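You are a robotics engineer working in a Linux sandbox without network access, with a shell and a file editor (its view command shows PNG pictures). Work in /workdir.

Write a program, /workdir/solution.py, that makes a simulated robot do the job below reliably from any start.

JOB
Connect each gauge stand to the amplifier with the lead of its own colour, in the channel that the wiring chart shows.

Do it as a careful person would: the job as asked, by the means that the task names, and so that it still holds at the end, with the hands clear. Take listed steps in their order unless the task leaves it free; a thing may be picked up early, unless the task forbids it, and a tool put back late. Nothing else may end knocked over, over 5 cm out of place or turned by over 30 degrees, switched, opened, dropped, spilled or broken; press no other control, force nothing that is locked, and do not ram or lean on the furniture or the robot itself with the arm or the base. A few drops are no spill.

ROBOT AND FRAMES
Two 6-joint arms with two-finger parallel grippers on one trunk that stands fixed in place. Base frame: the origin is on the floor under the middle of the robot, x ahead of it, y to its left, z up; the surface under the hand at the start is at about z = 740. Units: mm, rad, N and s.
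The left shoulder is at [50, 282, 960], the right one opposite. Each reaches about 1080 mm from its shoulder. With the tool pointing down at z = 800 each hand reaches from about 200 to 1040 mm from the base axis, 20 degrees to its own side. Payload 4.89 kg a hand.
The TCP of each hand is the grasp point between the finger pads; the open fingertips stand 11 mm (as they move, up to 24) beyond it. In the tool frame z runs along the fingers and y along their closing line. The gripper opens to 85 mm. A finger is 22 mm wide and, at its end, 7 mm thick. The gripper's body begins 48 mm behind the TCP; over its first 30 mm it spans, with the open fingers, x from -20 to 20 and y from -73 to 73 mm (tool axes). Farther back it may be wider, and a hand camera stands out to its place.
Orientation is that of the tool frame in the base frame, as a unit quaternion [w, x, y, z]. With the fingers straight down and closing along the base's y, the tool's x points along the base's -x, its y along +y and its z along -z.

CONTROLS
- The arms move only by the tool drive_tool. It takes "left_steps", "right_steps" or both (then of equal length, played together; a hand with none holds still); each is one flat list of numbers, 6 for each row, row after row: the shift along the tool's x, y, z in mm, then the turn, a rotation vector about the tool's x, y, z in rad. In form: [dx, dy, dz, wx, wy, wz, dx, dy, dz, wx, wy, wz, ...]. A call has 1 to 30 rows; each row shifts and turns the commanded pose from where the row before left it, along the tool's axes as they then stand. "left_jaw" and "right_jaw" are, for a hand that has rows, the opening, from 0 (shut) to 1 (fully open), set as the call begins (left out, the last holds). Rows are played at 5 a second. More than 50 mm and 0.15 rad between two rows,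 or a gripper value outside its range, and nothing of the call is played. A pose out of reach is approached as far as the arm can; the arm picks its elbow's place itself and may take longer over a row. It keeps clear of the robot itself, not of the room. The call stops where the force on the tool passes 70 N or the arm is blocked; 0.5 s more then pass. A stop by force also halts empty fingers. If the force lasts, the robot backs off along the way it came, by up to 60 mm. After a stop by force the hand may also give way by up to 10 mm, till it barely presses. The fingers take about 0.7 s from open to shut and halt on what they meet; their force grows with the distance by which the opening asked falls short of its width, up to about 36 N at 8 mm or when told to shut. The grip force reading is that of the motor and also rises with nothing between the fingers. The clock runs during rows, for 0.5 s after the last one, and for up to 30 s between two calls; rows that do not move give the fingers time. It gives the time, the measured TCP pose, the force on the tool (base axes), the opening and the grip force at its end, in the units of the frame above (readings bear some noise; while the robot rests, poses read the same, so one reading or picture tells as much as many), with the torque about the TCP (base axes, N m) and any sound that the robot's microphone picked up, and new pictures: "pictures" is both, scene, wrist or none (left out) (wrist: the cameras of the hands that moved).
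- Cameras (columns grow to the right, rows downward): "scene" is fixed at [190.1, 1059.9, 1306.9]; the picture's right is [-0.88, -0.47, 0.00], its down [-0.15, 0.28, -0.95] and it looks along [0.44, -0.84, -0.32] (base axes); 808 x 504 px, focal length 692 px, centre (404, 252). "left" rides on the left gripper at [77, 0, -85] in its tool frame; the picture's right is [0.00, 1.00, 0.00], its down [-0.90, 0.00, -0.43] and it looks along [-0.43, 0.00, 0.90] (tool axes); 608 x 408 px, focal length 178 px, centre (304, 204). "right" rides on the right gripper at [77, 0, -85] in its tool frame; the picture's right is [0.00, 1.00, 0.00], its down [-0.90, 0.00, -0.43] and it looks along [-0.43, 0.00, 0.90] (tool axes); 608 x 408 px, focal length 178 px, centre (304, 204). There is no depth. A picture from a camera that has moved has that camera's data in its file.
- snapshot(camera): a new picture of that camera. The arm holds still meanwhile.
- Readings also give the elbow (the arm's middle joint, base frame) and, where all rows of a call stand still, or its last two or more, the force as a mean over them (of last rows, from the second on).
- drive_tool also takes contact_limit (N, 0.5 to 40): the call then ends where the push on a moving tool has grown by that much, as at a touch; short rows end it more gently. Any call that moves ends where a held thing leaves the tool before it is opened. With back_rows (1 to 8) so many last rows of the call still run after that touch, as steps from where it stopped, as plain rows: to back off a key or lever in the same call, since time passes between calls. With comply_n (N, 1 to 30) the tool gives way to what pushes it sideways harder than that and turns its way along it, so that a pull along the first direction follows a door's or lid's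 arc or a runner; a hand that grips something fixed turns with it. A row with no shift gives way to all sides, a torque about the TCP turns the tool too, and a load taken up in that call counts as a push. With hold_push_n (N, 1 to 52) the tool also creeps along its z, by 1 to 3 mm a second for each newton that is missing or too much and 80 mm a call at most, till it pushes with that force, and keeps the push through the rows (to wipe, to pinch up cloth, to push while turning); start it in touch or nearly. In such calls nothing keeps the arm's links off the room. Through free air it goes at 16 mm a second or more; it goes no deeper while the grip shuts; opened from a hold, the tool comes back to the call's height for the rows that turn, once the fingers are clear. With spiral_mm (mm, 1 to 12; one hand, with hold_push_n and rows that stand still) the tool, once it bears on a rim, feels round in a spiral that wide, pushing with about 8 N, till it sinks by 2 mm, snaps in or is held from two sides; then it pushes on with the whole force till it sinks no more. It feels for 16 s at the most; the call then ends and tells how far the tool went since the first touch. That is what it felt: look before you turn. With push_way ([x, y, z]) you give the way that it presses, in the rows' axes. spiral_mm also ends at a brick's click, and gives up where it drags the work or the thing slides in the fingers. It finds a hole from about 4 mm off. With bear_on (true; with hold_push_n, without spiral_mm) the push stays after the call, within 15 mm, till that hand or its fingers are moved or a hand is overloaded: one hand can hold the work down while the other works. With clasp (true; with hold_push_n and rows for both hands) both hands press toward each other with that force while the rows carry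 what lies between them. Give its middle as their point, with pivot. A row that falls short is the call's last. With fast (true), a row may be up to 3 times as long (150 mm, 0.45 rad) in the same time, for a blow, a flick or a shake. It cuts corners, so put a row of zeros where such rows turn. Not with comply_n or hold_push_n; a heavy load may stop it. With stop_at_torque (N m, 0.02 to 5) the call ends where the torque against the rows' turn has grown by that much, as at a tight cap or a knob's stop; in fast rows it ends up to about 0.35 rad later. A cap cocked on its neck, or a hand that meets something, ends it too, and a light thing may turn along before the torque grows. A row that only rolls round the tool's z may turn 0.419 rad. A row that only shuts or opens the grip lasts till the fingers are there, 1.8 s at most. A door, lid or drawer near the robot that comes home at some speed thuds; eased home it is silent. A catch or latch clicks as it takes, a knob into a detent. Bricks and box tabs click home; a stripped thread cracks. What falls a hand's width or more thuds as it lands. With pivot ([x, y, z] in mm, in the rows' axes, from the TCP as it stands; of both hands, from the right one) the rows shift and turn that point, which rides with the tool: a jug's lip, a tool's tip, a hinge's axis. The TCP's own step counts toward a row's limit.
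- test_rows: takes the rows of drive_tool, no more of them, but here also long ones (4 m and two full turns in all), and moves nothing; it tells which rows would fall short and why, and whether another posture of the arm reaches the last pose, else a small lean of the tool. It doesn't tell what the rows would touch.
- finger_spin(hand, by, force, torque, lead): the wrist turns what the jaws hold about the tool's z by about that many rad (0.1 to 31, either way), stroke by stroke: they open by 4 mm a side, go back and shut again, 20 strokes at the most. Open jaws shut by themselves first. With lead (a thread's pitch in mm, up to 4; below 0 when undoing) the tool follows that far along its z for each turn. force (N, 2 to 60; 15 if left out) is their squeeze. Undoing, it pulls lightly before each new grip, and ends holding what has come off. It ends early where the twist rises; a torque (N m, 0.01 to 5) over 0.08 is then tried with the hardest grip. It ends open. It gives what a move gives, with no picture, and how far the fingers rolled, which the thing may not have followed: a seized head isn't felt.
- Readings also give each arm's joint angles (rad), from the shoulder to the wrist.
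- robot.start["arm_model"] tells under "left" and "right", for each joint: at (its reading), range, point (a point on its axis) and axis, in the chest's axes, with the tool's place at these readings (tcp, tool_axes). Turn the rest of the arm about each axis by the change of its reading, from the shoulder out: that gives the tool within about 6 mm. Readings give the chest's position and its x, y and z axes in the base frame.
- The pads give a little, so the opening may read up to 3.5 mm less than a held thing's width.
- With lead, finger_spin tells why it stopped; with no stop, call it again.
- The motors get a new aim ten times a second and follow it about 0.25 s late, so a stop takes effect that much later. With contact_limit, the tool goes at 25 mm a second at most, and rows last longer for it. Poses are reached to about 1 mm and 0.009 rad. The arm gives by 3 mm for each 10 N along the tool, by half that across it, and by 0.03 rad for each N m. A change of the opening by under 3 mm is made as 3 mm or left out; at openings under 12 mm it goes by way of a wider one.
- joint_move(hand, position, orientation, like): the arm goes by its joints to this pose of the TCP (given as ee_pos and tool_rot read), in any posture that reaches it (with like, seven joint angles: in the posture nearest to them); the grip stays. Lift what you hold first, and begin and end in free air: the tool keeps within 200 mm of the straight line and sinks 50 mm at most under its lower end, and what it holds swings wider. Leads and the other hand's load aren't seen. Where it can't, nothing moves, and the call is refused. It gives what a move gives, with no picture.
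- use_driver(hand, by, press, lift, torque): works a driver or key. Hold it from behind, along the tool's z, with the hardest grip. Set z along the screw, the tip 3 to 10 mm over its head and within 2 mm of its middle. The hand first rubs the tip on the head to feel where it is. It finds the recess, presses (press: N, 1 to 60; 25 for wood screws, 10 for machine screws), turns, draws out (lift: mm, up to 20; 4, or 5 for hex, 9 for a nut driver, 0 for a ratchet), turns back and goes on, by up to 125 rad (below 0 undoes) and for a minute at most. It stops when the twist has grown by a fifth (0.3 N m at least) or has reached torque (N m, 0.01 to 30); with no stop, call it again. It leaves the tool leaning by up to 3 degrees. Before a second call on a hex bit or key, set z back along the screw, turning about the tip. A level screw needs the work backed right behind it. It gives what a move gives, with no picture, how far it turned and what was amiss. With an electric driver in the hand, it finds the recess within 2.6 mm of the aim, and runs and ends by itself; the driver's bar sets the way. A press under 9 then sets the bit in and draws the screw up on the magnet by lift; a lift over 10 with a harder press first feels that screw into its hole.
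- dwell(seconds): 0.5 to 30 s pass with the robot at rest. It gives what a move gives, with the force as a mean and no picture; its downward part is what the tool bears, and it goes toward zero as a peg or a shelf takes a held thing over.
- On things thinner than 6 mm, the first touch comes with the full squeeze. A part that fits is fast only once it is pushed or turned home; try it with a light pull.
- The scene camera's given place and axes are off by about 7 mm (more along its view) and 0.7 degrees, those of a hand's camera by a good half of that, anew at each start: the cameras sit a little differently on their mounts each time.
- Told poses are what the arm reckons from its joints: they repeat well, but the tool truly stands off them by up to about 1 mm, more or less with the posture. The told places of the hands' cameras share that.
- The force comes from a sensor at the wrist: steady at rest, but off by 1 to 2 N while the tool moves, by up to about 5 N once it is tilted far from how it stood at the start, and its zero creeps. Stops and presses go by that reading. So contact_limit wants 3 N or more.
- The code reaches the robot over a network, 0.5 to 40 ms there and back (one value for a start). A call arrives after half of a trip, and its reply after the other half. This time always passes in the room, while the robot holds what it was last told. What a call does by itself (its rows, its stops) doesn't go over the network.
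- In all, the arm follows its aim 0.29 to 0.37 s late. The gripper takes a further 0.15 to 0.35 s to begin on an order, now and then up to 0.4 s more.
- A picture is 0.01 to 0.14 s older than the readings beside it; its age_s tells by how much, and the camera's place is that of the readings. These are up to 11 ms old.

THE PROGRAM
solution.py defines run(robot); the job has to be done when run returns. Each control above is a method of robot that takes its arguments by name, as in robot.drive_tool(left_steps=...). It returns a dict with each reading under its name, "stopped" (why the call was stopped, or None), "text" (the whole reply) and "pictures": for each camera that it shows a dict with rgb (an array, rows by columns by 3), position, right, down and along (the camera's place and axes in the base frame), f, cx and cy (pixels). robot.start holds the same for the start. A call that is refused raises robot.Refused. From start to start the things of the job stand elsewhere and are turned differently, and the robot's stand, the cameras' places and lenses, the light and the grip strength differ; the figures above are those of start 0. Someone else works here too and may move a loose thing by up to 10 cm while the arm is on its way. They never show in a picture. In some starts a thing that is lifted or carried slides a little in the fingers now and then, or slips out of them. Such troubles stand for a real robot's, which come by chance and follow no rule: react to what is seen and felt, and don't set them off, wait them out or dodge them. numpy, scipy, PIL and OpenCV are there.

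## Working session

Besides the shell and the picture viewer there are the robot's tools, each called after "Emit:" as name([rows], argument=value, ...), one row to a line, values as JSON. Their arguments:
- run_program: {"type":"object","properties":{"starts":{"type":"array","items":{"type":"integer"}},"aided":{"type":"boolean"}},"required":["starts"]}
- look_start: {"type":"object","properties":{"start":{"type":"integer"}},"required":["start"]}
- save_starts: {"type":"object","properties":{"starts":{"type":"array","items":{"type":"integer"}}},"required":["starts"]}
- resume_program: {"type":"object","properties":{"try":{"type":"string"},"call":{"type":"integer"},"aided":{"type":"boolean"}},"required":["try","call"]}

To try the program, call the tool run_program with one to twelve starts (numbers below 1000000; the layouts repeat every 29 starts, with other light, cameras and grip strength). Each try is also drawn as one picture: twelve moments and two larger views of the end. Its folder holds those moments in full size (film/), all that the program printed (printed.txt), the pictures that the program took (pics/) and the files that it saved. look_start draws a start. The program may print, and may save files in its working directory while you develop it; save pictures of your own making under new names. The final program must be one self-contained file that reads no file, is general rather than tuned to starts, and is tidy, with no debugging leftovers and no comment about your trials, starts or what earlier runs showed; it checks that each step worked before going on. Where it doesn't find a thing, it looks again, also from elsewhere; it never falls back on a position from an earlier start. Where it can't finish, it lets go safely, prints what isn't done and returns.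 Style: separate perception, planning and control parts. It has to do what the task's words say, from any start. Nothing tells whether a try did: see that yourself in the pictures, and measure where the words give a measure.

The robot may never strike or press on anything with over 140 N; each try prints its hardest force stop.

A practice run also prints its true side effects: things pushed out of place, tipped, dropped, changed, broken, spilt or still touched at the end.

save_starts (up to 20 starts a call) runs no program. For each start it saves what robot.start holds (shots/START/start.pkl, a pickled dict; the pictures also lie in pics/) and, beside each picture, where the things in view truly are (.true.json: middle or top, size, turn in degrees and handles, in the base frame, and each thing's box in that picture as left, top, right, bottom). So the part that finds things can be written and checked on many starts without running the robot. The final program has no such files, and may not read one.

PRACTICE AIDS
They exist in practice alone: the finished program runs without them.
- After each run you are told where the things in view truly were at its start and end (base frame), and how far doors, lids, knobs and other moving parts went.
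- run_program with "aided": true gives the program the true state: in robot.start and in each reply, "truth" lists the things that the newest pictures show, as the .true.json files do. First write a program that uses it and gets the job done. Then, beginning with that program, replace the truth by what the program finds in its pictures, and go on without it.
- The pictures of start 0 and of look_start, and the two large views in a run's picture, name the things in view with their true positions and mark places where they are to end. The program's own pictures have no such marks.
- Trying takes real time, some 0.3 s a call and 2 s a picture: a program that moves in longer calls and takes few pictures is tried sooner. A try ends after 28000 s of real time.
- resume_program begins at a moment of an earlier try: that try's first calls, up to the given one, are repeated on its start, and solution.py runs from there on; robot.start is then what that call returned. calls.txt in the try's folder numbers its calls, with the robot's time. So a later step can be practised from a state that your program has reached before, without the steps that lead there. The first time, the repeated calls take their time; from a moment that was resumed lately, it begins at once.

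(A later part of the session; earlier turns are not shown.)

```bash
cd /workdir/dev; cat parts/p1_picture.py parts/p4_plugs.py
```

```text
# ----------------------------------------------------------------------------
# Perception: pictures
# ----------------------------------------------------------------------------

class Picture:
    """A hand camera's picture, white-balanced, with its projection.

    mount is the camera's live correction: a shift and a turn in its own axes.
    """

    def __init__(self, data, hand, tool, opening, mount):
        self.hand, self.tool, self.opening, self.mount = hand, tool, opening, mount
        self.told_position = np.array(data["position"], float)
        told = np.array([data["right"], data["down"], data["along"]], float)
        self.told_axes = Rotation.from_matrix(told).as_matrix()
        self.f = data["f"]
        self.middle = np.array([data["cx"], data["cy"]]) - 0.5
        self.rgb = self._balanced(np.asarray(data["rgb"], np.float32))
        self.bright = self.rgb.max(axis=2)
        self.pale = self.rgb.min(axis=2)
        self.colour, self.chroma = self._colours()
        self.clear = self._not_gripper()

    @staticmethod
    def _balanced(rgb):
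        """Scale the channels so that the grey bench and walls come out as 1."""
        pixels = cv2.blur(rgb, (5, 5))[::4, ::4].reshape(-1, 3)
        high = pixels.max(axis=1)
        greyish = high - pixels.min(axis=1) < 0.3 * high
        lit = greyish & (high >= np.percentile(high[greyish], 65))
        return rgb / np.median(pixels[lit], axis=0).astype(np.float32)

    def _colours(self):
        """For each lead colour: how surely a pixel has it, and how much of it."""
        smooth = cv2.GaussianBlur(self.rgb, (0, 0), 0.6)
        hue = cv2.cvtColor(cv2.GaussianBlur(self.rgb, (0, 0), 0.8), cv2.COLOR_RGB2HSV)[..., 0]
        spread = smooth.max(axis=2) - smooth.min(axis=2)
        vivid = np.clip((spread / (smooth.max(axis=2) + 0.15) - 0.09) / 0.16, 0, 1)
        colour, chroma = {}, {}
        for name, middle in HUES.items():
            off = np.abs((hue - middle + 180) % 360 - 180)
            window = np.clip(((24 if name in ("red", "yellow") else 40) - off) / 8, 0, 1)
            colour[name], chroma[name] = vivid * window, spread * window
        return colour, chroma

    def _not_gripper(self):
        balls = gripper_balls(round(self.opening))
        pixels, depth = self.project(self.tool.to_base(balls[:, :3]))
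        slack = 2.5 if self.mount.any() else 7.0
        mask = np.ones(self.bright.shape, np.float32)
        for (u, v), z, radius in zip(pixels, depth, balls[:, 3]):
            if z > radius + 10:
                cv2.circle(mask, (round(u), round(v)), round((radius + slack) * self.f / z), 0, -1)
        mask[round(self.middle[1] + 0.6 * self.f):] = 0
        return mask

    def frame(self, mount=None):
        """The camera's place and its axes (rows: right, down, along)."""
        mount = self.mount if mount is None else mount
        return (self.told_position + mount[:3] @ self.told_axes,
                turn_matrix(mount[3:]) @ self.told_axes)

    @property
    def eye(self):
        return self.frame()[0]

    def project(self, points, mount=None):
        position, axes = self.frame(mount)
        local = (np.asarray(points) - position) @ axes.T
        depth = local[..., 2]
        pixels = local[..., :2] * self.f / np.maximum(depth, 1.0)[..., None] + self.middle
        return pixels, depth

    def ray(self, pixels):
        flat = (np.asarray(pixels, float) - self.middle) / self.f
        return np.concatenate([flat, np.ones_like(flat[..., :1])], axis=-1) @ self.frame()[1]

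    def on_level(self, pixels, height):
        ray = self.ray(pixels)
        return self.eye + ray * ((height - self.eye[2]) / ray[..., 2:])

    @staticmethod
    def read(layer, pixels, outside=0.0, order=1):
        where = np.moveaxis(np.asarray(pixels)[..., ::-1], -1, 0)
        return ndimage.map_coordinates(layer, where, order=order, cval=outside)

    def sample(self, layer, points):
        return self.read(layer, self.project(points)[0])

    def hull_mask(self, points, grow=0):
        """The pixels that the convex hull of some points covers."""
        mask = np.zeros(self.bright.shape, np.uint8)
        pixels, depth = self.project(points)
        if (depth > 10).sum() >= 3:
            hull = cv2.convexHull(np.clip(pixels[depth > 10], -5000, 5000).round().astype(np.int32))
            cv2.fillConvexPoly(mask, hull, 1)
            if grow:
                cv2.polylines(mask, [hull], True, 1, 2 * grow + 1)
        return mask > 0


def polish(score, start, steps, rounds=60):
    """Climb to the nearest peak of score; steps gives the scale of each unknown."""
    steps = np.asarray(steps, float)
    simplex = np.vstack([np.zeros(len(steps)), np.eye(len(steps))])
    best = optimize.minimize(lambda x: -score(start + x * steps), simplex[0], method="Nelder-Mead",
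                             options={"initial_simplex": simplex, "xatol": 0.03, "fatol": 1e-4,
                                      "maxfev": rounds * len(steps)})
    return start + best.x * steps, -best.fun


# ----------------------------------------------------------------------------
# Perception: plugs and cords
# ----------------------------------------------------------------------------

LEAD_CHROMA = {"red": 0.7, "yellow": 0.55, "green": 0.3, "blue": 0.55}
MAP_STEP = 2.0
HIDDEN = 255


def lead_paint(picture, colour):
    """How much of each pixel a lead of this colour fills."""
    return np.clip(picture.chroma[colour] / LEAD_CHROMA[colour], 0, 1)


def bench_view(picture, boxes):
    """The pixels in which neither the gripper nor a box hides the bench."""
    shown = picture.clear > 0
    for box in boxes.values():
        for low, high in box.blocks():
            shown &= ~picture.hull_mask(box.place(lattice(*zip(low, high))), grow=2)
    return shown.astype(np.float32)


def without_plugs(picture, mask, plugs, grow=3):
    for plug in plugs:
        mask = mask * ~picture.hull_mask(barrel_rims(plug), grow)
    return mask


def plug_pattern(picture, colour, shown):
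    """What a lying plug looks like: groups of (layer, points in its own frame, weight)."""
    paint = lead_paint(picture, colour) * shown
    others = np.max([picture.colour[name] for name in HUES if name != colour], axis=0) * shown
    dark = np.clip((0.75 - picture.bright) / 0.4, 0, 1) * (1 - paint) * shown
    level = [BARREL_RADIUS]
    return [(np.maximum(paint, 0.4 * others), lattice(range(-14, 15, 7), [-4.5, 0, 4.5], level), 0.75),
            (paint, lattice([-12, -4, 4, 12], [-11.5, 11.5], level), -0.5),
            (paint, lattice([25, 30, 36, 42], [-2, 2], level), -0.4),
            (paint, lattice([-24], [-7, 7], level), -0.2),
            (dark, lattice([-25, -23], [0], level), 0.15),
            (ndimage.maximum_filter(paint, 3), lattice([-34, -39], [0], [6]), 0.2)]


def barrel_rims(plug):
    """Points round both ends of a more or less level plug's barrel."""
    angles = np.arange(24) * math.pi / 12
    across = heading(plug.yaw + math.pi / 2)
    rim = np.outer(np.cos(angles), across) + np.outer(np.sin(angles), np.cross(plug.axis, across))
    return (plug.along(np.array([[-BARREL_HALF], [BARREL_HALF]])) + BARREL_RADIUS * rim).reshape(-1, 3)


def outline_score(picture, paint, plug):
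    """How sharply the paint ends along the outline that this plug's barrel would have."""
    pixels, _ = picture.project(barrel_rims(plug))
    hull = cv2.convexHull(pixels.astype(np.float32))[:, 0]
    edges = np.roll(hull, -1, axis=0) - hull
    lengths = np.linalg.norm(edges, axis=1)
    outward = edges[:, ::-1] * [1, -1] / np.maximum(lengths, 1e-6)[:, None]
    points = hull + np.multiply.outer((np.arange(6) + 0.5) / 6, edges)
    step = picture.read(paint, points - 1.3 * outward) - picture.read(paint, points + 1.3 * outward)
    return (step.mean(axis=0) * lengths).sum() / lengths.sum()


def fit_lying_plug(picture, colour, pattern, seed, reach):
    """The plug that fits best within reach mm of a seed point on the bench."""
    shifts = np.arange(-reach, reach + 1, 3)
    places = lattice(seed[0] + shifts, seed[1] + shifts, np.arange(-12, 12) * math.pi / 12)
    start = places[np.argmax(pattern_scores(picture, pattern, places))]
    paint = pattern[1][0]

    def likeness(place):
        return pattern_scores(picture, pattern, place[None])[0]

    place, _ = polish(lambda p: likeness(p) + outline_score(picture, paint, lying_plug(colour, *p)),
                      start, (1.5, 1.5, 0.08), rounds=25)
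    return lying_plug(colour, *place, likeness(place))


def boot_slide(picture, plug):
    """How far along its axis a plug's barrel and black boot show from their supposed place, and how clearly."""
    paint = picture.colour[plug.colour]
    dark = np.clip((0.75 - picture.bright) / 0.35, 0, 1) * (1 - paint)
    side = np.cross(plug.axis, picture.eye - plug.along(BOOT_END))
    side /= np.linalg.norm(side)
    slides = np.arange(-22, 6.1, 0.5)

    def mean(layer, first, last, width):
        line = plug.along(slides[:, None] + np.linspace(first, last, 12)) + 3.2 * np.cross(side, plug.axis)
        return np.mean([picture.sample(layer, line + aside * side) for aside in (-width, 0, width)], axis=(0, 2))

    scores = (0.5 * mean(dark, BOOT_END, -BARREL_HALF, 1) + 0.5 * mean(paint, -BARREL_HALF, 0, 4)
              - 0.5 * mean(paint, BOOT_END, -BARREL_HALF, 4))
    return slides[np.argmax(scores)], scores.max()


class BenchView:
    """Pictures of the bench taken while nothing moved, and what they show together."""

    def __init__(self, boxes, seated):
        self.boxes, self.seated = boxes, seated
        self.pictures, self.shown, self.cords = [], [], []
        xs, ys = np.arange(480, 1000, MAP_STEP), np.arange(-900, 900, MAP_STEP)
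        self.grid = lattice(xs, ys, [BENCH + BARREL_RADIUS]).reshape(len(xs), len(ys), 3)

    def add(self, picture):
        self.pictures.append(picture)
        self.shown.append(without_plugs(picture, bench_view(picture, self.boxes), self.seated))

    def plugs(self, colour, count, least):
        """Up to so many lying plugs of a colour; each is sought with the surer ones blanked out."""
        found = []
        for _ in range(count):
            fits = []
            for picture, shown in zip(self.pictures, self.shown):
                pattern = plug_pattern(picture, colour, without_plugs(picture, shown, found, grow=1))
                pixels, depth = picture.project(self.grid)
                mass = cv2.GaussianBlur(picture.read(pattern[1][0], pixels) * (depth > 20), (0, 0), 6 / MAP_STEP)
                peaks = np.argwhere((mass == ndimage.maximum_filter(mass, 11)) & (mass > 0.3))
                for cell in sorted(peaks, key=lambda c: -mass[tuple(c)])[:5]:
                    plug = fit_lying_plug(picture, colour, pattern, self.grid[tuple(cell)], 9)
                    if plug.score > least and all(np.linalg.norm(plug.centre - own.centre) > 12 for own in found):
                        fits.append((plug.score - np.linalg.norm(plug.centre - picture.eye) / 1500, plug))
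            found += [plug for _, plug in sorted(fits, key=lambda fit: -fit[0])[:1]]
        return found

    def mark_cords(self, loose):
        """Note for each pixel the colours of cord that it shows or may hide, one bit each."""
        self.cords = []
        for picture, shown in zip(self.pictures, self.shown):
            bits = np.zeros(shown.shape, np.uint8)
            for bit, colour in enumerate(HUES):
                paint = without_plugs(picture, lead_paint(picture, colour) > 0.22,
                                      [plug for plug in loose if plug.colour == colour])
                bits |= paint.astype(np.uint8) << bit
            self.cords.append(np.where(shown > 0, bits, HIDDEN))

    def _agreed(self, points):
        """The bits that all pictures have at these points."""
        agreed = np.full(points.shape[:-1], HIDDEN)
        for picture, bits in zip(self.pictures, self.cords):
            pixels, depth = picture.project(points)
            agreed &= np.where(depth > 20, picture.read(bits, pixels, outside=HIDDEN, order=0), HIDDEN)
        return agreed

    def cords_over(self, points, but=None):
        """For points of the bench: whether a cord (but for one colour) lies on them, or hangs above them."""
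        agreed = self._agreed(points[..., None, :] * [1, 1, 0] + np.outer(BENCH + np.arange(3, 52, 6), UP))
        others = sum(1 << bit for bit, colour in enumerate(HUES) if colour != but)
        return ((agreed & others > 0) & (agreed < HIDDEN)).any(axis=-1)

    def plain(self, least):
        """A map of the cells where the light grey bench shows."""
        plain = np.zeros(self.grid.shape[:2], bool)
        for picture, shown in zip(self.pictures, self.shown):
            pixels, depth = picture.project(self.grid * [1, 1, 0] + BENCH * UP)
            plain |= (picture.read(picture.pale * shown, pixels) > least) & (depth > 20)
        return plain

    def bare(self):
        """A map of the cells where plain bench shows and no cord is."""
        return self.plain(0.62) & ~self.cords_over(self.grid)

    def edges(self):
        """The x of the bench's front edge, and for each side the y of its end."""
        plain = self.plain(0.55)
        _, middle = self.cells(self.boxes[AMPLIFIER].socket())
        front = np.argmax(plain[:, middle - 150:middle + 150].mean(axis=1) > 0.6)
        strip = ndimage.uniform_filter1d(plain[front + 5:front + 70].mean(axis=0), 9) > 0.3
        ends = {side: middle + side * np.argmin(np.r_[strip[middle::side][:-1], False]) for side in (1, -1)}
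        return self.grid[front, 0, 0], {side: self.grid[0, end, 1] for side, end in ends.items()}

    def standing_out(self, plug):
        """How far a plug stands out from its seated place: infinity if it is gone, None if it is hidden."""
        fits = [boot_slide(picture, plug) for picture in self.pictures
                if picture.sample(picture.clear, plug.along(np.array([-50.0, -25.0, 0.0]))).min() > 0.99
                and np.linalg.norm(picture.eye - plug.centre) < 450]
        if not fits:
            return None
        slide, clearness = max(fits, key=lambda fit: fit[1])
        return -slide if clearness > 0.25 else np.inf

    def change_at(self, box, earlier):
        """The share of a box's top and rim that looks otherwise than in an earlier view from the same places."""
        across = np.arange(-box.half_width - 12, box.half_width + 13, 3)
        points = box.place(lattice(range(0, 124, 3), across, [72]))
        changed, seen = 0, 0
        for now, then in zip(self.pictures, earlier.pictures[:2]):
            if np.linalg.norm(now.eye - box.socket()) < 480:
                clear = now.sample(now.clear, points) > 0.99
                changed += (np.abs(now.sample(now.pale, points) - then.sample(then.pale, points)) > 0.3)[clear].sum()
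                seen += clear.sum()
        return changed / max(seen, len(points) / 2)

    def cells(self, points):
        cells = np.round((points[..., :2] - self.grid[0, 0, :2]) / MAP_STEP).astype(int)
        return tuple(np.moveaxis(np.clip(cells, 0, np.array(self.grid.shape[:2]) - 1), -1, 0))


def barrel_ends(held):
    """The two arcs between which a held barrel's paint shows: its rounded front and its black boot."""
    angles = rad(10) * np.arange(-6, 7)
    arc = np.outer(np.sin(angles), ACROSS) + np.outer(np.cos(angles), np.cross(held.axis, ACROSS))
    return held.along(BARREL_HALF - 3.2) + BARREL_RADIUS * arc, held.along(-BARREL_HALF - 2) + BOOT_RADIUS * arc


def find_arc(picture, colour, arc, paint_side):
    """The middle pixel of the paint's edge that has an arc's shape, and how clear that edge is."""
    pixels, _ = picture.project(picture.tool.to_base(arc))
    inward = np.gradient(pixels, axis=0)[:, ::-1] * [1, -1]
    inward *= paint_side * np.sign(inward[:, 1].sum()) / np.linalg.norm(inward, axis=1, keepdims=True)
    across, down = np.arange(-3, 3.1, 0.2), np.arange(-12, 12.1, 0.2)
    shifts = lattice(across, down)

    def step(layer, width):
        inner, outer = (picture.read(layer, pixels + shifts[:, None] + way * width * inward) for way in (1, -1))
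        return ndimage.gaussian_filter((inner - outer).mean(axis=1).reshape(len(across), -1), 2).ravel()

    clearness = step(picture.colour[colour], 3.0)
    best = np.argmax(step(picture.chroma[colour], 1.2) * np.clip(clearness / max(0.6 * clearness.max(), 0.1), 0, 1))
    return pixels.mean(axis=0) + shifts[best], clearness[best]


def see_held(picture, held, lying):
    """How a plug sits in the fingers (tool frame), starting from a guess; None if it does not show.

    While it is lying its height is known. Once it is lifted it rather sinks than slides.
    """
    seen = [find_arc(picture, held.colour, arc, side) for arc, side in zip(barrel_ends(held), (-1, 1))]
    line = np.linspace(seen[0][0] + [0, 3], seen[1][0] + [0, 7], 24)
    hidden = sum(picture.read(picture.colour[name], line) for name in HUES if name != held.colour)
    if min(clearness for _, clearness in seen) < 0.2 or (hidden > 0.6).sum() > 1:
        return None
    spread = np.array([5, 0.7, 0.4, 0.12, 0.02] if lying else [1.2, 0.7, 2, 0.06, 0.02])
    own_axes = np.column_stack([held.axis, ACROSS, np.cross(held.axis, ACROSS)])

    def moved(slide, left, rise, pitch, yaw):
        if lying:
            rise += BARREL_HALF * abs(math.sin(pitch))
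        axis = own_axes @ [1, yaw, math.tan(pitch)]
        return replace(held, centre=held.centre + own_axes @ [slide, left, rise], axis=axis / np.linalg.norm(axis))

    def residuals(x):
        middles = [picture.project(picture.tool.to_base(arc))[0].mean(axis=0) for arc in barrel_ends(moved(*x))]
        return np.r_[np.ravel(np.subtract(middles, [pixel for pixel, _ in seen])) / 0.35, x / spread]

    fits = [optimize.least_squares(residuals, spread * [0, 0, 0, way, 0], x_scale=spread) for way in (-0.3, 0.3)]
    return moved(*min(fits, key=lambda fit: fit.cost).x)
```

```bash
cd /workdir/dev; cat parts/p5_plan.py
```

```text
# ----------------------------------------------------------------------------
# Planning: reach, room, grips and the next move
# ----------------------------------------------------------------------------

TILTS = (rad(20), rad(28), rad(13), rad(35))
LEANS = (0.0, rad(14), rad(-14), rad(27), rad(-27))
LONGEST_SPAN = 400.0        # between the two plugs of a lead, with the cord still slack
CARRY_HEIGHT = 90.0
LINE_UP_GAP = 25.0          # between a pin and its socket, where the hand takes its last look
HOVER = 55.0                # above a grip, where the hand takes its close look
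RELEASE_OPENING = 26.0
RELAY_COST = 120.0
ORDER_COST = 250.0
LEAD_LENGTH = 260.0         # of a folded lead, from its barrels to its bend
HANGING_LENGTH = 555.0      # of a lead that hangs from a plug, down to the tip of its other pin
ASTRIDE_OPENING = 9.0       # wider than a boot, narrower than a barrel
BRACE_RISE = 60.0


class Reach:
    """What one arm reaches without stretching out straight or leaving its posture."""

    def __init__(self, model, chest, chest_axes):
        frame = Pose(np.array(chest, float), np.array(chest_axes, float).T)
        self.rest = np.array(model["at"])
        self.limits = np.array(model["range"], float)
        self.limits[3, 0] = 0.4
        self.limits[6] *= 0.96
        self.points = frame.to_base(model["point"])
        self.axes = np.array(model["axis"]) @ frame.axes.T
        self.tool = Pose(frame.to_base(model["tcp"]), frame.axes @ np.array(model["tool_axes"]).T)

    def _forward(self, joints):
        turn, shift, points, axes = np.eye(3), np.zeros(3), [], []
        steps = turn_matrix(self.axes * (joints - self.rest)[:, None])
        for point, axis, step in zip(self.points, self.axes, steps):
            points.append(turn @ point + shift)
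            axes.append(turn @ axis)
            shift, turn = turn @ (point - step @ point) + shift, turn @ step
        return Pose(turn @ self.tool.position + shift, turn @ self.tool.axes), np.array(points), np.array(axes)

    def links(self, pose):
        """The forearm and wrist as balls when the hand is at a pose; None if it is out of reach."""
        joints = self.rest.copy()
        joints[6] += (pose.angles[0] - self.tool.angles[0]) * (self.axes[6] @ UP)
        for _ in range(14):
            tool, points, axes = self._forward(joints)
            miss = np.r_[(pose.position - tool.position) / 300, turn_vector(pose.axes @ tool.axes.T)]
            if np.abs(miss).max() < 3e-3:
                chain = [*points[3:6], points[6] + 100 * axes[6]]
                centres = np.vstack([np.linspace(a, b, n) for a, b, n in zip(chain, chain[1:], (10, 4, 4))])
                return np.column_stack([centres, np.full(len(centres), 52.0)])
            slopes = np.vstack([np.cross(axes, tool.position - points).T / 300, axes.T])
            change = slopes.T @ np.linalg.solve(slopes @ slopes.T + 1e-3 * np.eye(6), miss)
            joints = np.clip(joints + change * min(1, 0.5 / np.abs(change).max()), *self.limits.T)
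        return None

    def covers(self, pose):
        return self.links(pose) is not None


@dataclass(frozen=True)
class Grip:
    """How the fingers take a lying plug.

    skew turns them against the plug, which falls in line as they shut; along is
    the place on the plug, from its barrel's middle toward the pin; slack is how
    much wider than needed they open.
    """
    tilt: float
    skew: float = 0.0
    along: float = 0.0
    slack: float = 15.0

    @property
    def turn(self):
        """How far the plug swings as the fingers shut."""
        return wrap(2 * self.skew) / 2

    @property
    def thickness(self):
        return 2 * (PIN_RADIUS if self.along > BARREL_HALF else
                    CORD_RADIUS if self.along < BOOT_END else BARREL_RADIUS)

    @property
    def can_insert(self):
        return abs(self.along) <= 8 and abs(self.skew) < rad(36)

    @property
    def opening(self):
        return round(self.thickness / math.cos(self.turn) + 21 * abs(math.tan(self.turn)) + self.slack)

    def pose(self, plug):
        """The fingertips end just above the bench and short of the barrel's front."""
        axes = tool_axes(plug.yaw + self.skew, self.tilt)
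        ahead = heading(plug.yaw + self.skew)
        front, rear = np.array([(-11, 0, 24), (11, 0, 24)]) @ axes.T
        return Pose(plug.along(self.along) + (11.5 - front @ ahead) * ahead
                    + (0.7 - BARREL_RADIUS - rear[2]) * UP, axes)

    def held(self, plug):
        """The plug as it lies once the fingers have shut."""
        axis = heading(plug.yaw + self.turn)
        return replace(plug, centre=plug.along(self.along) - self.along * axis, axis=axis)

    def shut(self):
        """The same grip once the plug has fallen in line."""
        return replace(self, skew=self.skew - self.turn, slack=Grip.slack)

    def footprint(self, plug):
        """Points of the bench that the fingertips sweep as they shut."""
        sideways = np.arange(5.0, self.opening / 2 + 9, 2)
        points = lattice(np.arange(-13, 11, 2), np.r_[sideways, -sideways], [0])
        points = plug.along(self.along) + points @ level_axes(plug.yaw + self.skew).T
        return points[np.abs((points - plug.centre) @ heading(plug.yaw + math.pi / 2)) > 8]


def grips_by_preference():
    """Every grip that is worth trying, each with its cost, the plainest first."""
    grips = []
    for (rank, tilt), back, turn, along, slack in itertools.product(
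            enumerate(TILTS), (0, math.pi), (0, 15, -15, 25, -25, 34, -34, 46, -46),
            (0, -6, 7, 33, 38, -42, -60), (15, 8)):
        cost = 6 * rank + 1.5 * abs(turn) + 1.1 * abs(along) + 4 * back + 2 * (15 - slack)
        grips.append((cost, Grip(tilt, wrap(back + rad(turn)), along, slack)))
    return sorted(grips, key=lambda entry: entry[0])


def astride(plug, tilt, lean):
    """The hand's pose with a finger on each side of a plug's boot, against the barrel's rear."""
    axes = tool_axes(plug.yaw, tilt)
    corner = plug.along(-BARREL_HALF) - 4 * UP
    return Pose(corner - axes @ [-11, 0, fingertip(ASTRIDE_OPENING)], axes).rolled(plug, lean)


def cord_side(plug):
    """1 if the cord runs off to the left, -1 if to the right."""
    return -1 if plug.axis[1] > 0 else 1


def hand_balls(pose, opening, held=None):
    """A hand at a pose as balls, with a held plug (given in the tool frame) if there is one."""
    balls = gripper_balls(opening)
    if held is not None:
        balls = np.vstack([balls, held.balls()])
    return np.column_stack([pose.to_base(balls[:, :3]), balls[:, 3]])


def with_tail(plug):
    """A seated plug as balls, with the stiff first stretch of its cord."""
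    places, droops, radii = np.array([(-32, 0, 4), (-39, 1, 4), (-46, 2, 5), (-53, 4, 5)], float).T
    return np.vstack([plug.balls(), np.column_stack([plug.along(places) - np.outer(droops, UP), radii])])


def lifted(plug, back=0.0):
    """A lying plug as balls, slid back and raised to the height of the sockets."""
    return replace(plug, centre=plug.along(-back) + (SOCKET_HEIGHT - BARREL_RADIUS) * UP).balls()


def ball_gap(some, others):
    return (spatial.distance.cdist(some[:, :3], others[:, :3]) - some[:, 3:] - others[:, 3]).min()


@dataclass
class Move:
    """Take a plug, then either put it in its socket or lay it at a better spot.

    With a way, the whole lead is hoisted along those poses and laid out anew.
    """
    plug: Plug
    hand: str
    grip: Grip
    socket: tuple
    cost: float
    lean: float = 0.0
    spot: Plug = None
    way: list = None


@dataclass
class Sweep:
    """Draw a folded lead aside, with shut fingers that are set down inside its loop."""
    plug: Plug      # midway between the lead's two
    hand: str
    poses: list


@dataclass
class Press:
    """Push a plug home from behind; the other hand holds the box down if it has a brace."""
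    hand: str
    tilt: float
    lean: float
    brace: Pose = None


@dataclass
class Scene:
    """What is known of the bench. A socket is (box name, index)."""
    boxes: dict = field(default_factory=dict)
    wanted: dict = field(default_factory=dict)      # socket to lead colour
    filled: set = field(default_factory=set)
    home: set = field(default_factory=set)          # those of the filled whose plugs are fast
    loose: list = field(default_factory=list)
    bench: BenchView = None

    def entering(self, socket, depth):
        return entering_plug(self.wanted[socket], self.boxes[socket[0]], socket[1], depth)

    def seated(self):
        return [self.entering(socket, HOME_DEPTH) for socket in self.filled]

    def free_sockets(self, colour):
        return [socket for socket, own in self.wanted.items() if own == colour and socket not in self.filled]

    def plugs(self, colour):
        return [plug for plug in self.loose if plug.colour == colour]

    def overhung(self, plug):
        """Whether a lying plug is under a seated plug's cord, which the fingers would take along with it."""
        return any(np.linalg.norm((seated.along(np.arange(-110, 0, 5)) - plug.centre)[:, :2], axis=1).min() < 24
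                   for seated in self.seated())

    def pair(self, colour):
        """For a lead that lies folded, a plug midway between its two; else None."""
        plugs = self.plugs(colour)
        if (len(plugs) < 2 or np.linalg.norm(plugs[0].centre - plugs[1].centre) > 150
                or plugs[0].axis @ plugs[1].axis < 0.5):
            return None
        axis = plugs[0].axis + plugs[1].axis
        return Plug(colour, (plugs[0].centre + plugs[1].centre) / 2, axis / np.linalg.norm(axis))


class Obstacles:
    """The boxes and plugs of a scene, but for the one plug that is being handled."""

    def __init__(self, scene, handled=None):
        blocks = [(box, block) for box in scene.boxes.values() for block in box.blocks()]
        self.origins = np.array([box.place([0, 0, 0]) for box, _ in blocks])[:, None]
        self.axes = np.array([level_axes(box.yaw) for box, _ in blocks])
        self.low, self.high = np.array([block for _, block in blocks]).transpose(1, 0, 2)[:, :, None]
        self.plugs = [*map(with_tail, scene.seated()), *(plug.balls() for plug in scene.loose if plug is not handled)]

    def room(self, balls):
        """The least gap between some balls and any obstacle."""
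        local = (balls[:, :3] - self.origins) @ self.axes
        gap = (np.linalg.norm(local - np.clip(local, self.low, self.high), axis=2) - balls[:, 3]).min()
        return min(gap, ball_gap(balls, np.vstack(self.plugs))) if self.plugs else gap

    def route(self, start, goal, opening, held=None):
        """Poses from start to goal: straight if there is room, else higher or farther out."""
        ends = min(self.room(hand_balls(pose, opening, held)) for pose in (start, goal))
        best = (-np.inf, None)
        for lift, back in sorted(itertools.product((0, 30, 80, 160), (0, 30, 70)), key=sum):
            top = min(start.position[2], goal.position[2]) + lift
            vias = [pose.moved([-back, 0, max(0, top - pose.position[2])]) for pose in (start, goal)]
            poses = [start, *vias, goal] if lift or back else [start, goal]
            room = min(self.room(hand_balls(pose, opening, held)) for pose in subdivide(poses, 15, 0.12))
            if room >= min(14, ends - 1):
                return poses[1:]
            best = max(best, (room, poses[1:]), key=lambda entry: entry[0])
        return best[1]


class Planner:
    """Chooses grips, spots and the order of the work."""

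    def __init__(self, scene, reach):
        self.scene, self.reach = scene, reach
        self.grips = grips_by_preference()
        self.failures = []      # moves that came to nothing
        self.relayed = None     # the last move that only brought a plug to a better spot
        self.cleared = []       # the colours of the leads that were put aside, once for each time
        self.at_work = None     # the hand that is already over the plug
        self.cord_limit = 0     # how many points under the fingertips may have cord on them

    def picks(self, plug, obstacles, usable=lambda grip: True):
        """The grips that have room at a plug and trap no cord, with their costs, the plainest first."""
        failed = {replace(move.grip, slack=0) for move in self.failures if move.plug.colour == plug.colour
                  and np.linalg.norm(move.plug.centre - plug.centre) < 8}
        cord_limit = self.cord_limit + 50 * self.scene.overhung(plug)   # a cord in the air gives way
        for cost, grip in self.grips:
            if not usable(grip) or replace(grip, slack=0) in failed or abs(wrap(plug.yaw + grip.skew)) > rad(150):
                continue
            balls = hand_balls(grip.pose(plug), grip.opening)
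            if (all(obstacles.room(balls + [0, 0, lift, 0]) > 1.5 for lift in (0, HOVER / 2, HOVER))
                    and ball_gap(balls, plug.balls()) > 2.5
                    and (not grip.turn or obstacles.room(grip.held(plug).balls()) > 0)
                    and self.scene.bench.cords_over(grip.footprint(plug)).sum() <= cord_limit):
                yield cost, grip

    def hands_for(self, *poses):
        """The hands that reach all these poses: first the one at work, else the nearer one."""
        side = sum(pose.position[1] - 300 * pose.axes[1, 2] for pose in poses)
        return (hand for hand in sorted(SIDES, key=lambda hand: (hand != self.at_work, -SIDES[hand] * side))
                if all(self.reach[hand].covers(pose) for pose in poses))

    def lean_at(self, socket, pose):
        """The least sideways lean with which a hand that is at a socket keeps clear of the boxes, or None."""
        home, fixed = self.scene.entering(socket, HOME_DEPTH), Obstacles(replace(self.scene, loose=[]))
        best = (-4.0, None)
        for lean in LEANS:
            leant = pose.rolled(home, lean)
            before = leant.moved(-(HOME_DEPTH + LINE_UP_GAP) * home.axis)
            poses = [leant, leant.raised(HOVER / 2), leant.raised(HOVER), leant.toward(before, 0.5),
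                     *(before.moved(rise * UP) for rise in np.linspace(-12, CARRY_HEIGHT - 35, 4))]
            room = min(fixed.room(hand_balls(pose, RELEASE_OPENING)) for pose in poses)
            if room > 1:
                return lean
            best = max(best, (room, lean), key=lambda entry: entry[0])
        return best[1]

    def inserters(self, socket):
        """The hands and tilts with which a socket can be reached, each with the lean that it takes."""
        home, ways = self.scene.entering(socket, HOME_DEPTH), {}
        for tilt in TILTS:
            pose = Grip(tilt).pose(home)
            lean = self.lean_at(socket, pose)
            if lean is not None:
                ways.update({(hand, tilt): lean for hand in self.hands_for(pose.rolled(home, lean))})
        return ways

    def direct(self, plug, socket, obstacles):
        """The best move that takes a plug straight to its socket, or None."""
        if self.scene.overhung(plug):
            return None
        inserters, home = self.inserters(socket), self.scene.entering(socket, HOME_DEPTH)
        for cost, grip in itertools.islice(self.picks(plug, obstacles, lambda grip: grip.can_insert), 30):
            pick = grip.pose(plug)
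            for hand in self.hands_for(pick, pick.moved(HOVER * UP), grip.shut().pose(home)):
                if (hand, grip.tilt) in inserters:
                    return Move(plug, hand, grip, socket, cost, inserters[hand, grip.tilt])
        return None

    def spot_for(self, move, plug):
        """A bare place, clear of all sockets, from which the move's plug (now as given) can go to its own."""
        bench, grip = self.scene.bench, move.grip.shut()
        obstacles = Obstacles(replace(self.scene, filled=set(self.scene.wanted)), move.plug)
        places = lattice(np.arange(520, 900, 12), np.arange(-480, 481, 20), plug.yaw + rad(30) * np.arange(-6, 6))
        places = places[(np.abs(wrap(places[:, 2])) < rad(115)) & (np.abs(wrap(places[:, 2] + grip.skew)) < rad(150))]
        costs = (np.linalg.norm(places[:, :2] - plug.centre[:2], axis=1)
                 + 0.4 * np.linalg.norm(places[:, :2] - self.scene.entering(move.socket, 0).centre[:2], axis=1)
                 + 80 * np.abs(wrap(places[:, 2] - plug.yaw)))
        for other in self.scene.seated():
            if other.colour == plug.colour:
                span = np.linalg.norm(places[:, :2] - other.centre[:2], axis=1)
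                costs += 20 * np.clip(span - LONGEST_SPAN, 0, None)
        ahead, left, _ = np.vstack([lattice(range(-24, 25, 4), range(-28, 29, 4), [0]),
                                    lattice(range(-48, 53, 4), (-8, -4, 0, 4, 8), [0])]).T
        cos, sin = np.cos(places[:, 2:]), np.sin(places[:, 2:])
        points = np.stack([places[:, :1] + cos * ahead - sin * left,
                           places[:, 1:2] + sin * ahead + cos * left], axis=-1)
        costs += 6 * (~bench.bare()[bench.cells(points)]).sum(axis=1)
        inserters = self.inserters(move.socket)
        for index in np.argsort(costs)[:1500]:
            spot = lying_plug(plug.colour, *places[index])
            # The cord may swing the plug part of the way back once it is let go.
            swung = lying_plug(plug.colour, *places[index, :2], spot.yaw + 0.6 * wrap(plug.yaw - spot.yaw))
            pose = grip.pose(spot)
            if (not self.scene.overhung(spot)
                    and all(obstacles.room(hand_balls(Grip(TILTS[0]).pose(lying), 29)) > 10 for lying in (spot, swung))
                    and obstacles.room(np.vstack([hand_balls(pose, grip.opening), spot.balls(), lifted(spot)])) > 6
                    and self.reach[move.hand].covers(pose.moved(HOVER * UP))
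                    and any(self.reach[hand].covers(Grip(tilt).pose(swung).moved([15, -20 * SIDES[hand], HOVER]))
                            for hand, tilt in inserters)):
                return spot
        return None

    def relay(self, plug, socket, obstacles):
        """A move that only brings a plug to a better spot, or None."""
        tried = set()
        for cost, grip in itertools.islice(self.picks(plug, obstacles), 30):
            pick = grip.pose(plug)
            for hand in self.hands_for(pick, pick.moved(HOVER * UP)):
                kind = (hand, abs(grip.skew) > math.pi / 2)
                if kind not in tried:
                    tried.add(kind)
                    move = Move(plug, hand, grip, socket, cost + RELAY_COST)
                    move.spot = self.spot_for(move, plug)
                    if move.spot is not None:
                        return move
        return None

    def way_out(self, move):
        """How far a plug has to slide back before it is lifted, to come out from under cords and seated plugs."""
        places, obstacles = np.arange(move.grip.along + 9, PIN_TIP + 3, 2), Obstacles(self.scene, move.plug)
        covered = places[self.scene.bench.cords_over(move.plug.along(places))]
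        back = PIN_TIP + 20 - covered[0] if len(covered) else 0
        while back < 50 and obstacles.room(lifted(move.plug, back)) < 2:
            back += 10
        return back

    def covering(self, colour, other):
        """The share of another loose lead that this one is drawn over as it is plugged in."""
        scene = self.scene
        ends = [plug.centre[1] for plug in scene.plugs(colour)
                + [scene.entering(socket, 0) for socket in scene.free_sockets(colour)]]
        ys = np.ravel([plug.along(np.linspace(-LEAD_LENGTH, PIN_TIP, 30))[:, 1] for plug in scene.plugs(other)])
        return np.exp(-np.abs(ys - np.clip(ys, min(ends), max(ends))) / 40).sum() / 60

    def lead_order(self, but=None):
        """The order of the leads not yet begun in which they cover each other least, and how much that is."""
        waiting = [colour for colour in HUES if len(self.scene.free_sockets(colour)) == 2 and colour != but]
        cover = {pair: self.covering(*pair) for pair in itertools.permutations(waiting, 2)}
        return min((sum(cover[pair] for pair in itertools.combinations(order, 2)), order)
                   for order in itertools.permutations(waiting))[::-1]

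    def misorder(self, plug, socket):
        """What it costs to begin a folded lead with this plug and socket.

        The socket on the lead's own side comes first. It takes the rear plug, so that the other
        stays clear of the boxes. A lead from far out gives its front plug: the rear one would
        shove the other into the cords that are already there.
        """
        pair = self.scene.pair(plug.colour)
        if pair is None:
            return 0.0
        side = cord_side(pair)
        ys = [side * self.scene.entering(free, 0).centre[1] for free in self.scene.free_sockets(plug.colour)]
        own_side = side * self.scene.entering(socket, 0).centre[1] == max(ys)
        rear = side * np.cross(pair.axis, plug.centre - pair.centre)[2] > 0
        far_out = side * pair.centre[1] - max(ys) > 200
        return ORDER_COST * (2 * (not own_side) + (rear == far_out))

    def urgency(self, plug, socket):
        """Low for what should go first: what is begun, then the one that will cover least."""
        if len(self.scene.free_sockets(plug.colour)) == 1:
            return -4 * ORDER_COST
        if self.relayed is not None and (socket, plug.colour) == (self.relayed.socket, self.relayed.plug.colour):
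            if plug is min(self.scene.plugs(plug.colour),
                           key=lambda own: np.linalg.norm(own.centre - self.relayed.spot.centre)):
                return -ORDER_COST
        return 3 * ORDER_COST * self.lead_order()[0].index(plug.colour) + self.misorder(plug, socket)

    def sweep(self, pair):
        """A free way out to the bench's end for a folded lead that lies on the bench, or None.

        The fingers first run along the loop to its bend. A sharp turn before that would drag
        one strand only.
        """
        bench, side = self.scene.bench, cord_side(pair)
        front, ends = bench.edges()
        start, bend = pair.along(np.array([-50.0, 10 - LEAD_LENGTH]))[:, :2]
        end = np.array([front + 150, ends[side] + 10 * side])
        if bend[0] < front + 12:
            return None
        fixed, sweeps = Obstacles(replace(self.scene, loose=[])), []

        def crossing(pose, half_width):
            sole = lattice(range(-12, 13, 3), range(-half_width, half_width + 1, 2), [0])
            return bench.cords_over(pose.to_base(sole), but=pair.colour).any()

        for lane in front + np.arange(40, 131, 15):
            join, leave = bend[1] + side * (30 + 2.5 * abs(lane - bend[0])), end[1] - 220 * side
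            points = [start, bend, *([(lane, join), (lane, leave)] if side * join < side * leave else []), end]
            poses = [Pose(np.r_[point, BENCH + fingertip(0) + 2], tool_axes(pair.yaw, 0)) for point in points]
            fine = [poses[0], *subdivide(poses, 20, 1)]
            if min(fixed.room(hand_balls(pose, 0)) for pose in fine) > 5 and not any(crossing(pose, 8) for pose in fine):
                cost = abs(lane - front - 85) + 600 * np.mean([crossing(pose, 34) for pose in fine])
                sweeps += [(cost, Sweep(pair, hand, poses)) for hand in itertools.islice(self.hands_for(*poses), 1)]
        return min(sweeps, key=lambda entry: entry[0])[1] if sweeps else None

    def hoist(self, plug, obstacles):
        """A move that lifts a lead clear of all others by one plug and lays it out at the bench's end, or None."""
        side = cord_side(plug)
        front, ends = self.scene.bench.edges()
        track = np.array([(175, 265), (175, 75), (145, 30), (105, 30), (75, 75), (75, 245)]) * [1, -side] + [front, ends[side]]
        laid = np.r_[0, np.cumsum(np.linalg.norm(np.diff(track, axis=0), axis=1))]
        spot, yaw = lying_plug(plug.colour, *track[-1], -side * math.pi / 2), -side * rad(20)

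        def over(point, height):
            return Pose(np.r_[point, BENCH + height] + 45 * heading(yaw), tool_axes(yaw, rad(60)))

        for cost, grip in itertools.islice(self.picks(plug, obstacles, lambda grip: grip.can_insert), 10):
            way = [over((front + 120, plug.along(-LEAD_LENGTH / 3)[1]), HANGING_LENGTH + 80),
                   over(track[0], HANGING_LENGTH + 80)]
            down = grip.shut().pose(spot)
            for point, share in zip(track, laid / laid[-1]):
                low = down.moved(np.r_[point - track[-1], 12])
                way.append(over(point, HANGING_LENGTH).toward(low, share))
            pick = grip.pose(plug)
            if min(obstacles.room(hand_balls(pose, grip.opening)) for pose in way) > 10:
                for hand in self.hands_for(pick, pick.moved(CARRY_HEIGHT * UP), *way):
                    return Move(plug, hand, grip, (plug.colour, 0), cost, spot=spot, way=way)
        return None

    def next_clearing(self):
        """If the leads would bury each other in any order, the sweep or hoist that does most against that.

        Only a lead that lies on the far side from its stand goes aside.
        """
        scene, buried = self.scene, self.lead_order()[1]
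        self.at_work, self.cord_limit = None, 3
        gains = [(buried - self.lead_order(but=pair.colour)[1], pair) for pair in filter(None, map(scene.pair, HUES))
                 if cord_side(pair) * (scene.boxes[pair.colour].y - scene.boxes[AMPLIFIER].y) < 0]
        for gain, pair in sorted(gains, key=lambda entry: -entry[0]):
            if gain > 0.03 and self.cleared.count(pair.colour) < 3:
                hoists = (self.hoist(plug, Obstacles(scene, plug)) for plug in scene.plugs(pair.colour))
                way = self.sweep(pair) or min(filter(None, hoists), key=lambda move: move.cost, default=None)
                if way is not None:
                    return way
        return None

    def replan(self, move, plug):
        """A move anew for its plug as that is now seen, with the same hand if it will do."""
        self.at_work = move.hand
        obstacles = Obstacles(self.scene, plug)
        if move.way:
            return self.hoist(plug, obstacles)
        return self.direct(plug, move.socket, obstacles) or self.relay(plug, move.socket, obstacles)

    def next_move(self, cord_limit):
        self.at_work, self.cord_limit = None, cord_limit
        pairs = [(self.urgency(plug, socket), plug, socket)
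                 for plug in self.scene.loose for socket in self.scene.free_sockets(plug.colour)]
        best = (np.inf, None)
        for urgency, plug, socket in sorted(pairs, key=lambda pair: pair[0]):
            if urgency >= best[0]:
                break
            obstacles = Obstacles(self.scene, plug)
            move = self.direct(plug, socket, obstacles)
            if move is None and urgency + RELAY_COST < best[0]:
                move = self.relay(plug, socket, obstacles)
            if move is not None and urgency + move.cost < best[0]:
                best = (urgency + move.cost, move)
        return best[1]

    def brace(self, socket, hand, other, pose):
        """Where a shut hand can press on the amplifier while the other, at a pose, pushes a plug in."""
        box, obstacles = self.scene.boxes[socket[0]], Obstacles(self.scene)
        arm = self.reach[other].links(pose)
        if arm is None:
            return None
        arm, best = np.vstack([arm, hand_balls(pose, 9)]), (12.0, None)
        for ahead, left, yaw, tilt in itertools.product((20, 45, 85), (-0.6, 0, 0.5), (15, 40, 65, 90), (5, 20, 35)):
            axes = tool_axes(rad(-SIDES[hand] * yaw), rad(tilt))
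            brace = Pose(box.place([ahead, left * box.offsets[socket[1]], 72]) - axes @ [11, 0, 24], axes)
            links = self.reach[hand].links(brace.moved(BRACE_RISE * UP))
            if links is not None and all(obstacles.room(np.vstack([links, hand_balls(brace, 0)]) + [0, 0, lift, 0]) > 8
                                         for lift in (12, 50)):
                gap = min(ball_gap(np.vstack([links - [0, 0, BRACE_RISE, 0], hand_balls(brace, 0)])
                                   + [0, 0, lift, 0], arm) for lift in (0, BRACE_RISE))
                best = max(best, (min(gap, 50 + 20 * left - abs(ahead - 45) / 10), brace), key=lambda entry: entry[0])
        return best[1]

    def press(self, socket, hand):
        """How to push a plug home: with this hand if it will do, and with the light amplifier held down."""
        self.at_work, home = hand, self.scene.entering(socket, HOME_DEPTH)
        leans = {tilt: self.lean_at(socket, astride(home, tilt, 0)) for tilt in TILTS[:2]}
        ways = [Press(hand, tilt, lean) for tilt, lean in leans.items() if lean is not None
                for hand in self.hands_for(astride(home, tilt, lean))]
        if socket[0] == AMPLIFIER:
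            offset = CHANNEL_OFFSETS[socket[1]]
            for way in sorted(ways, key=lambda way: SIDES[way.hand] * offset < 0):
                way.brace = self.brace(socket, other_hand(way.hand), way.hand, astride(home, way.tilt, way.lean))
                if way.brace is not None:
                    return way
        return ways[0] if ways else None
```

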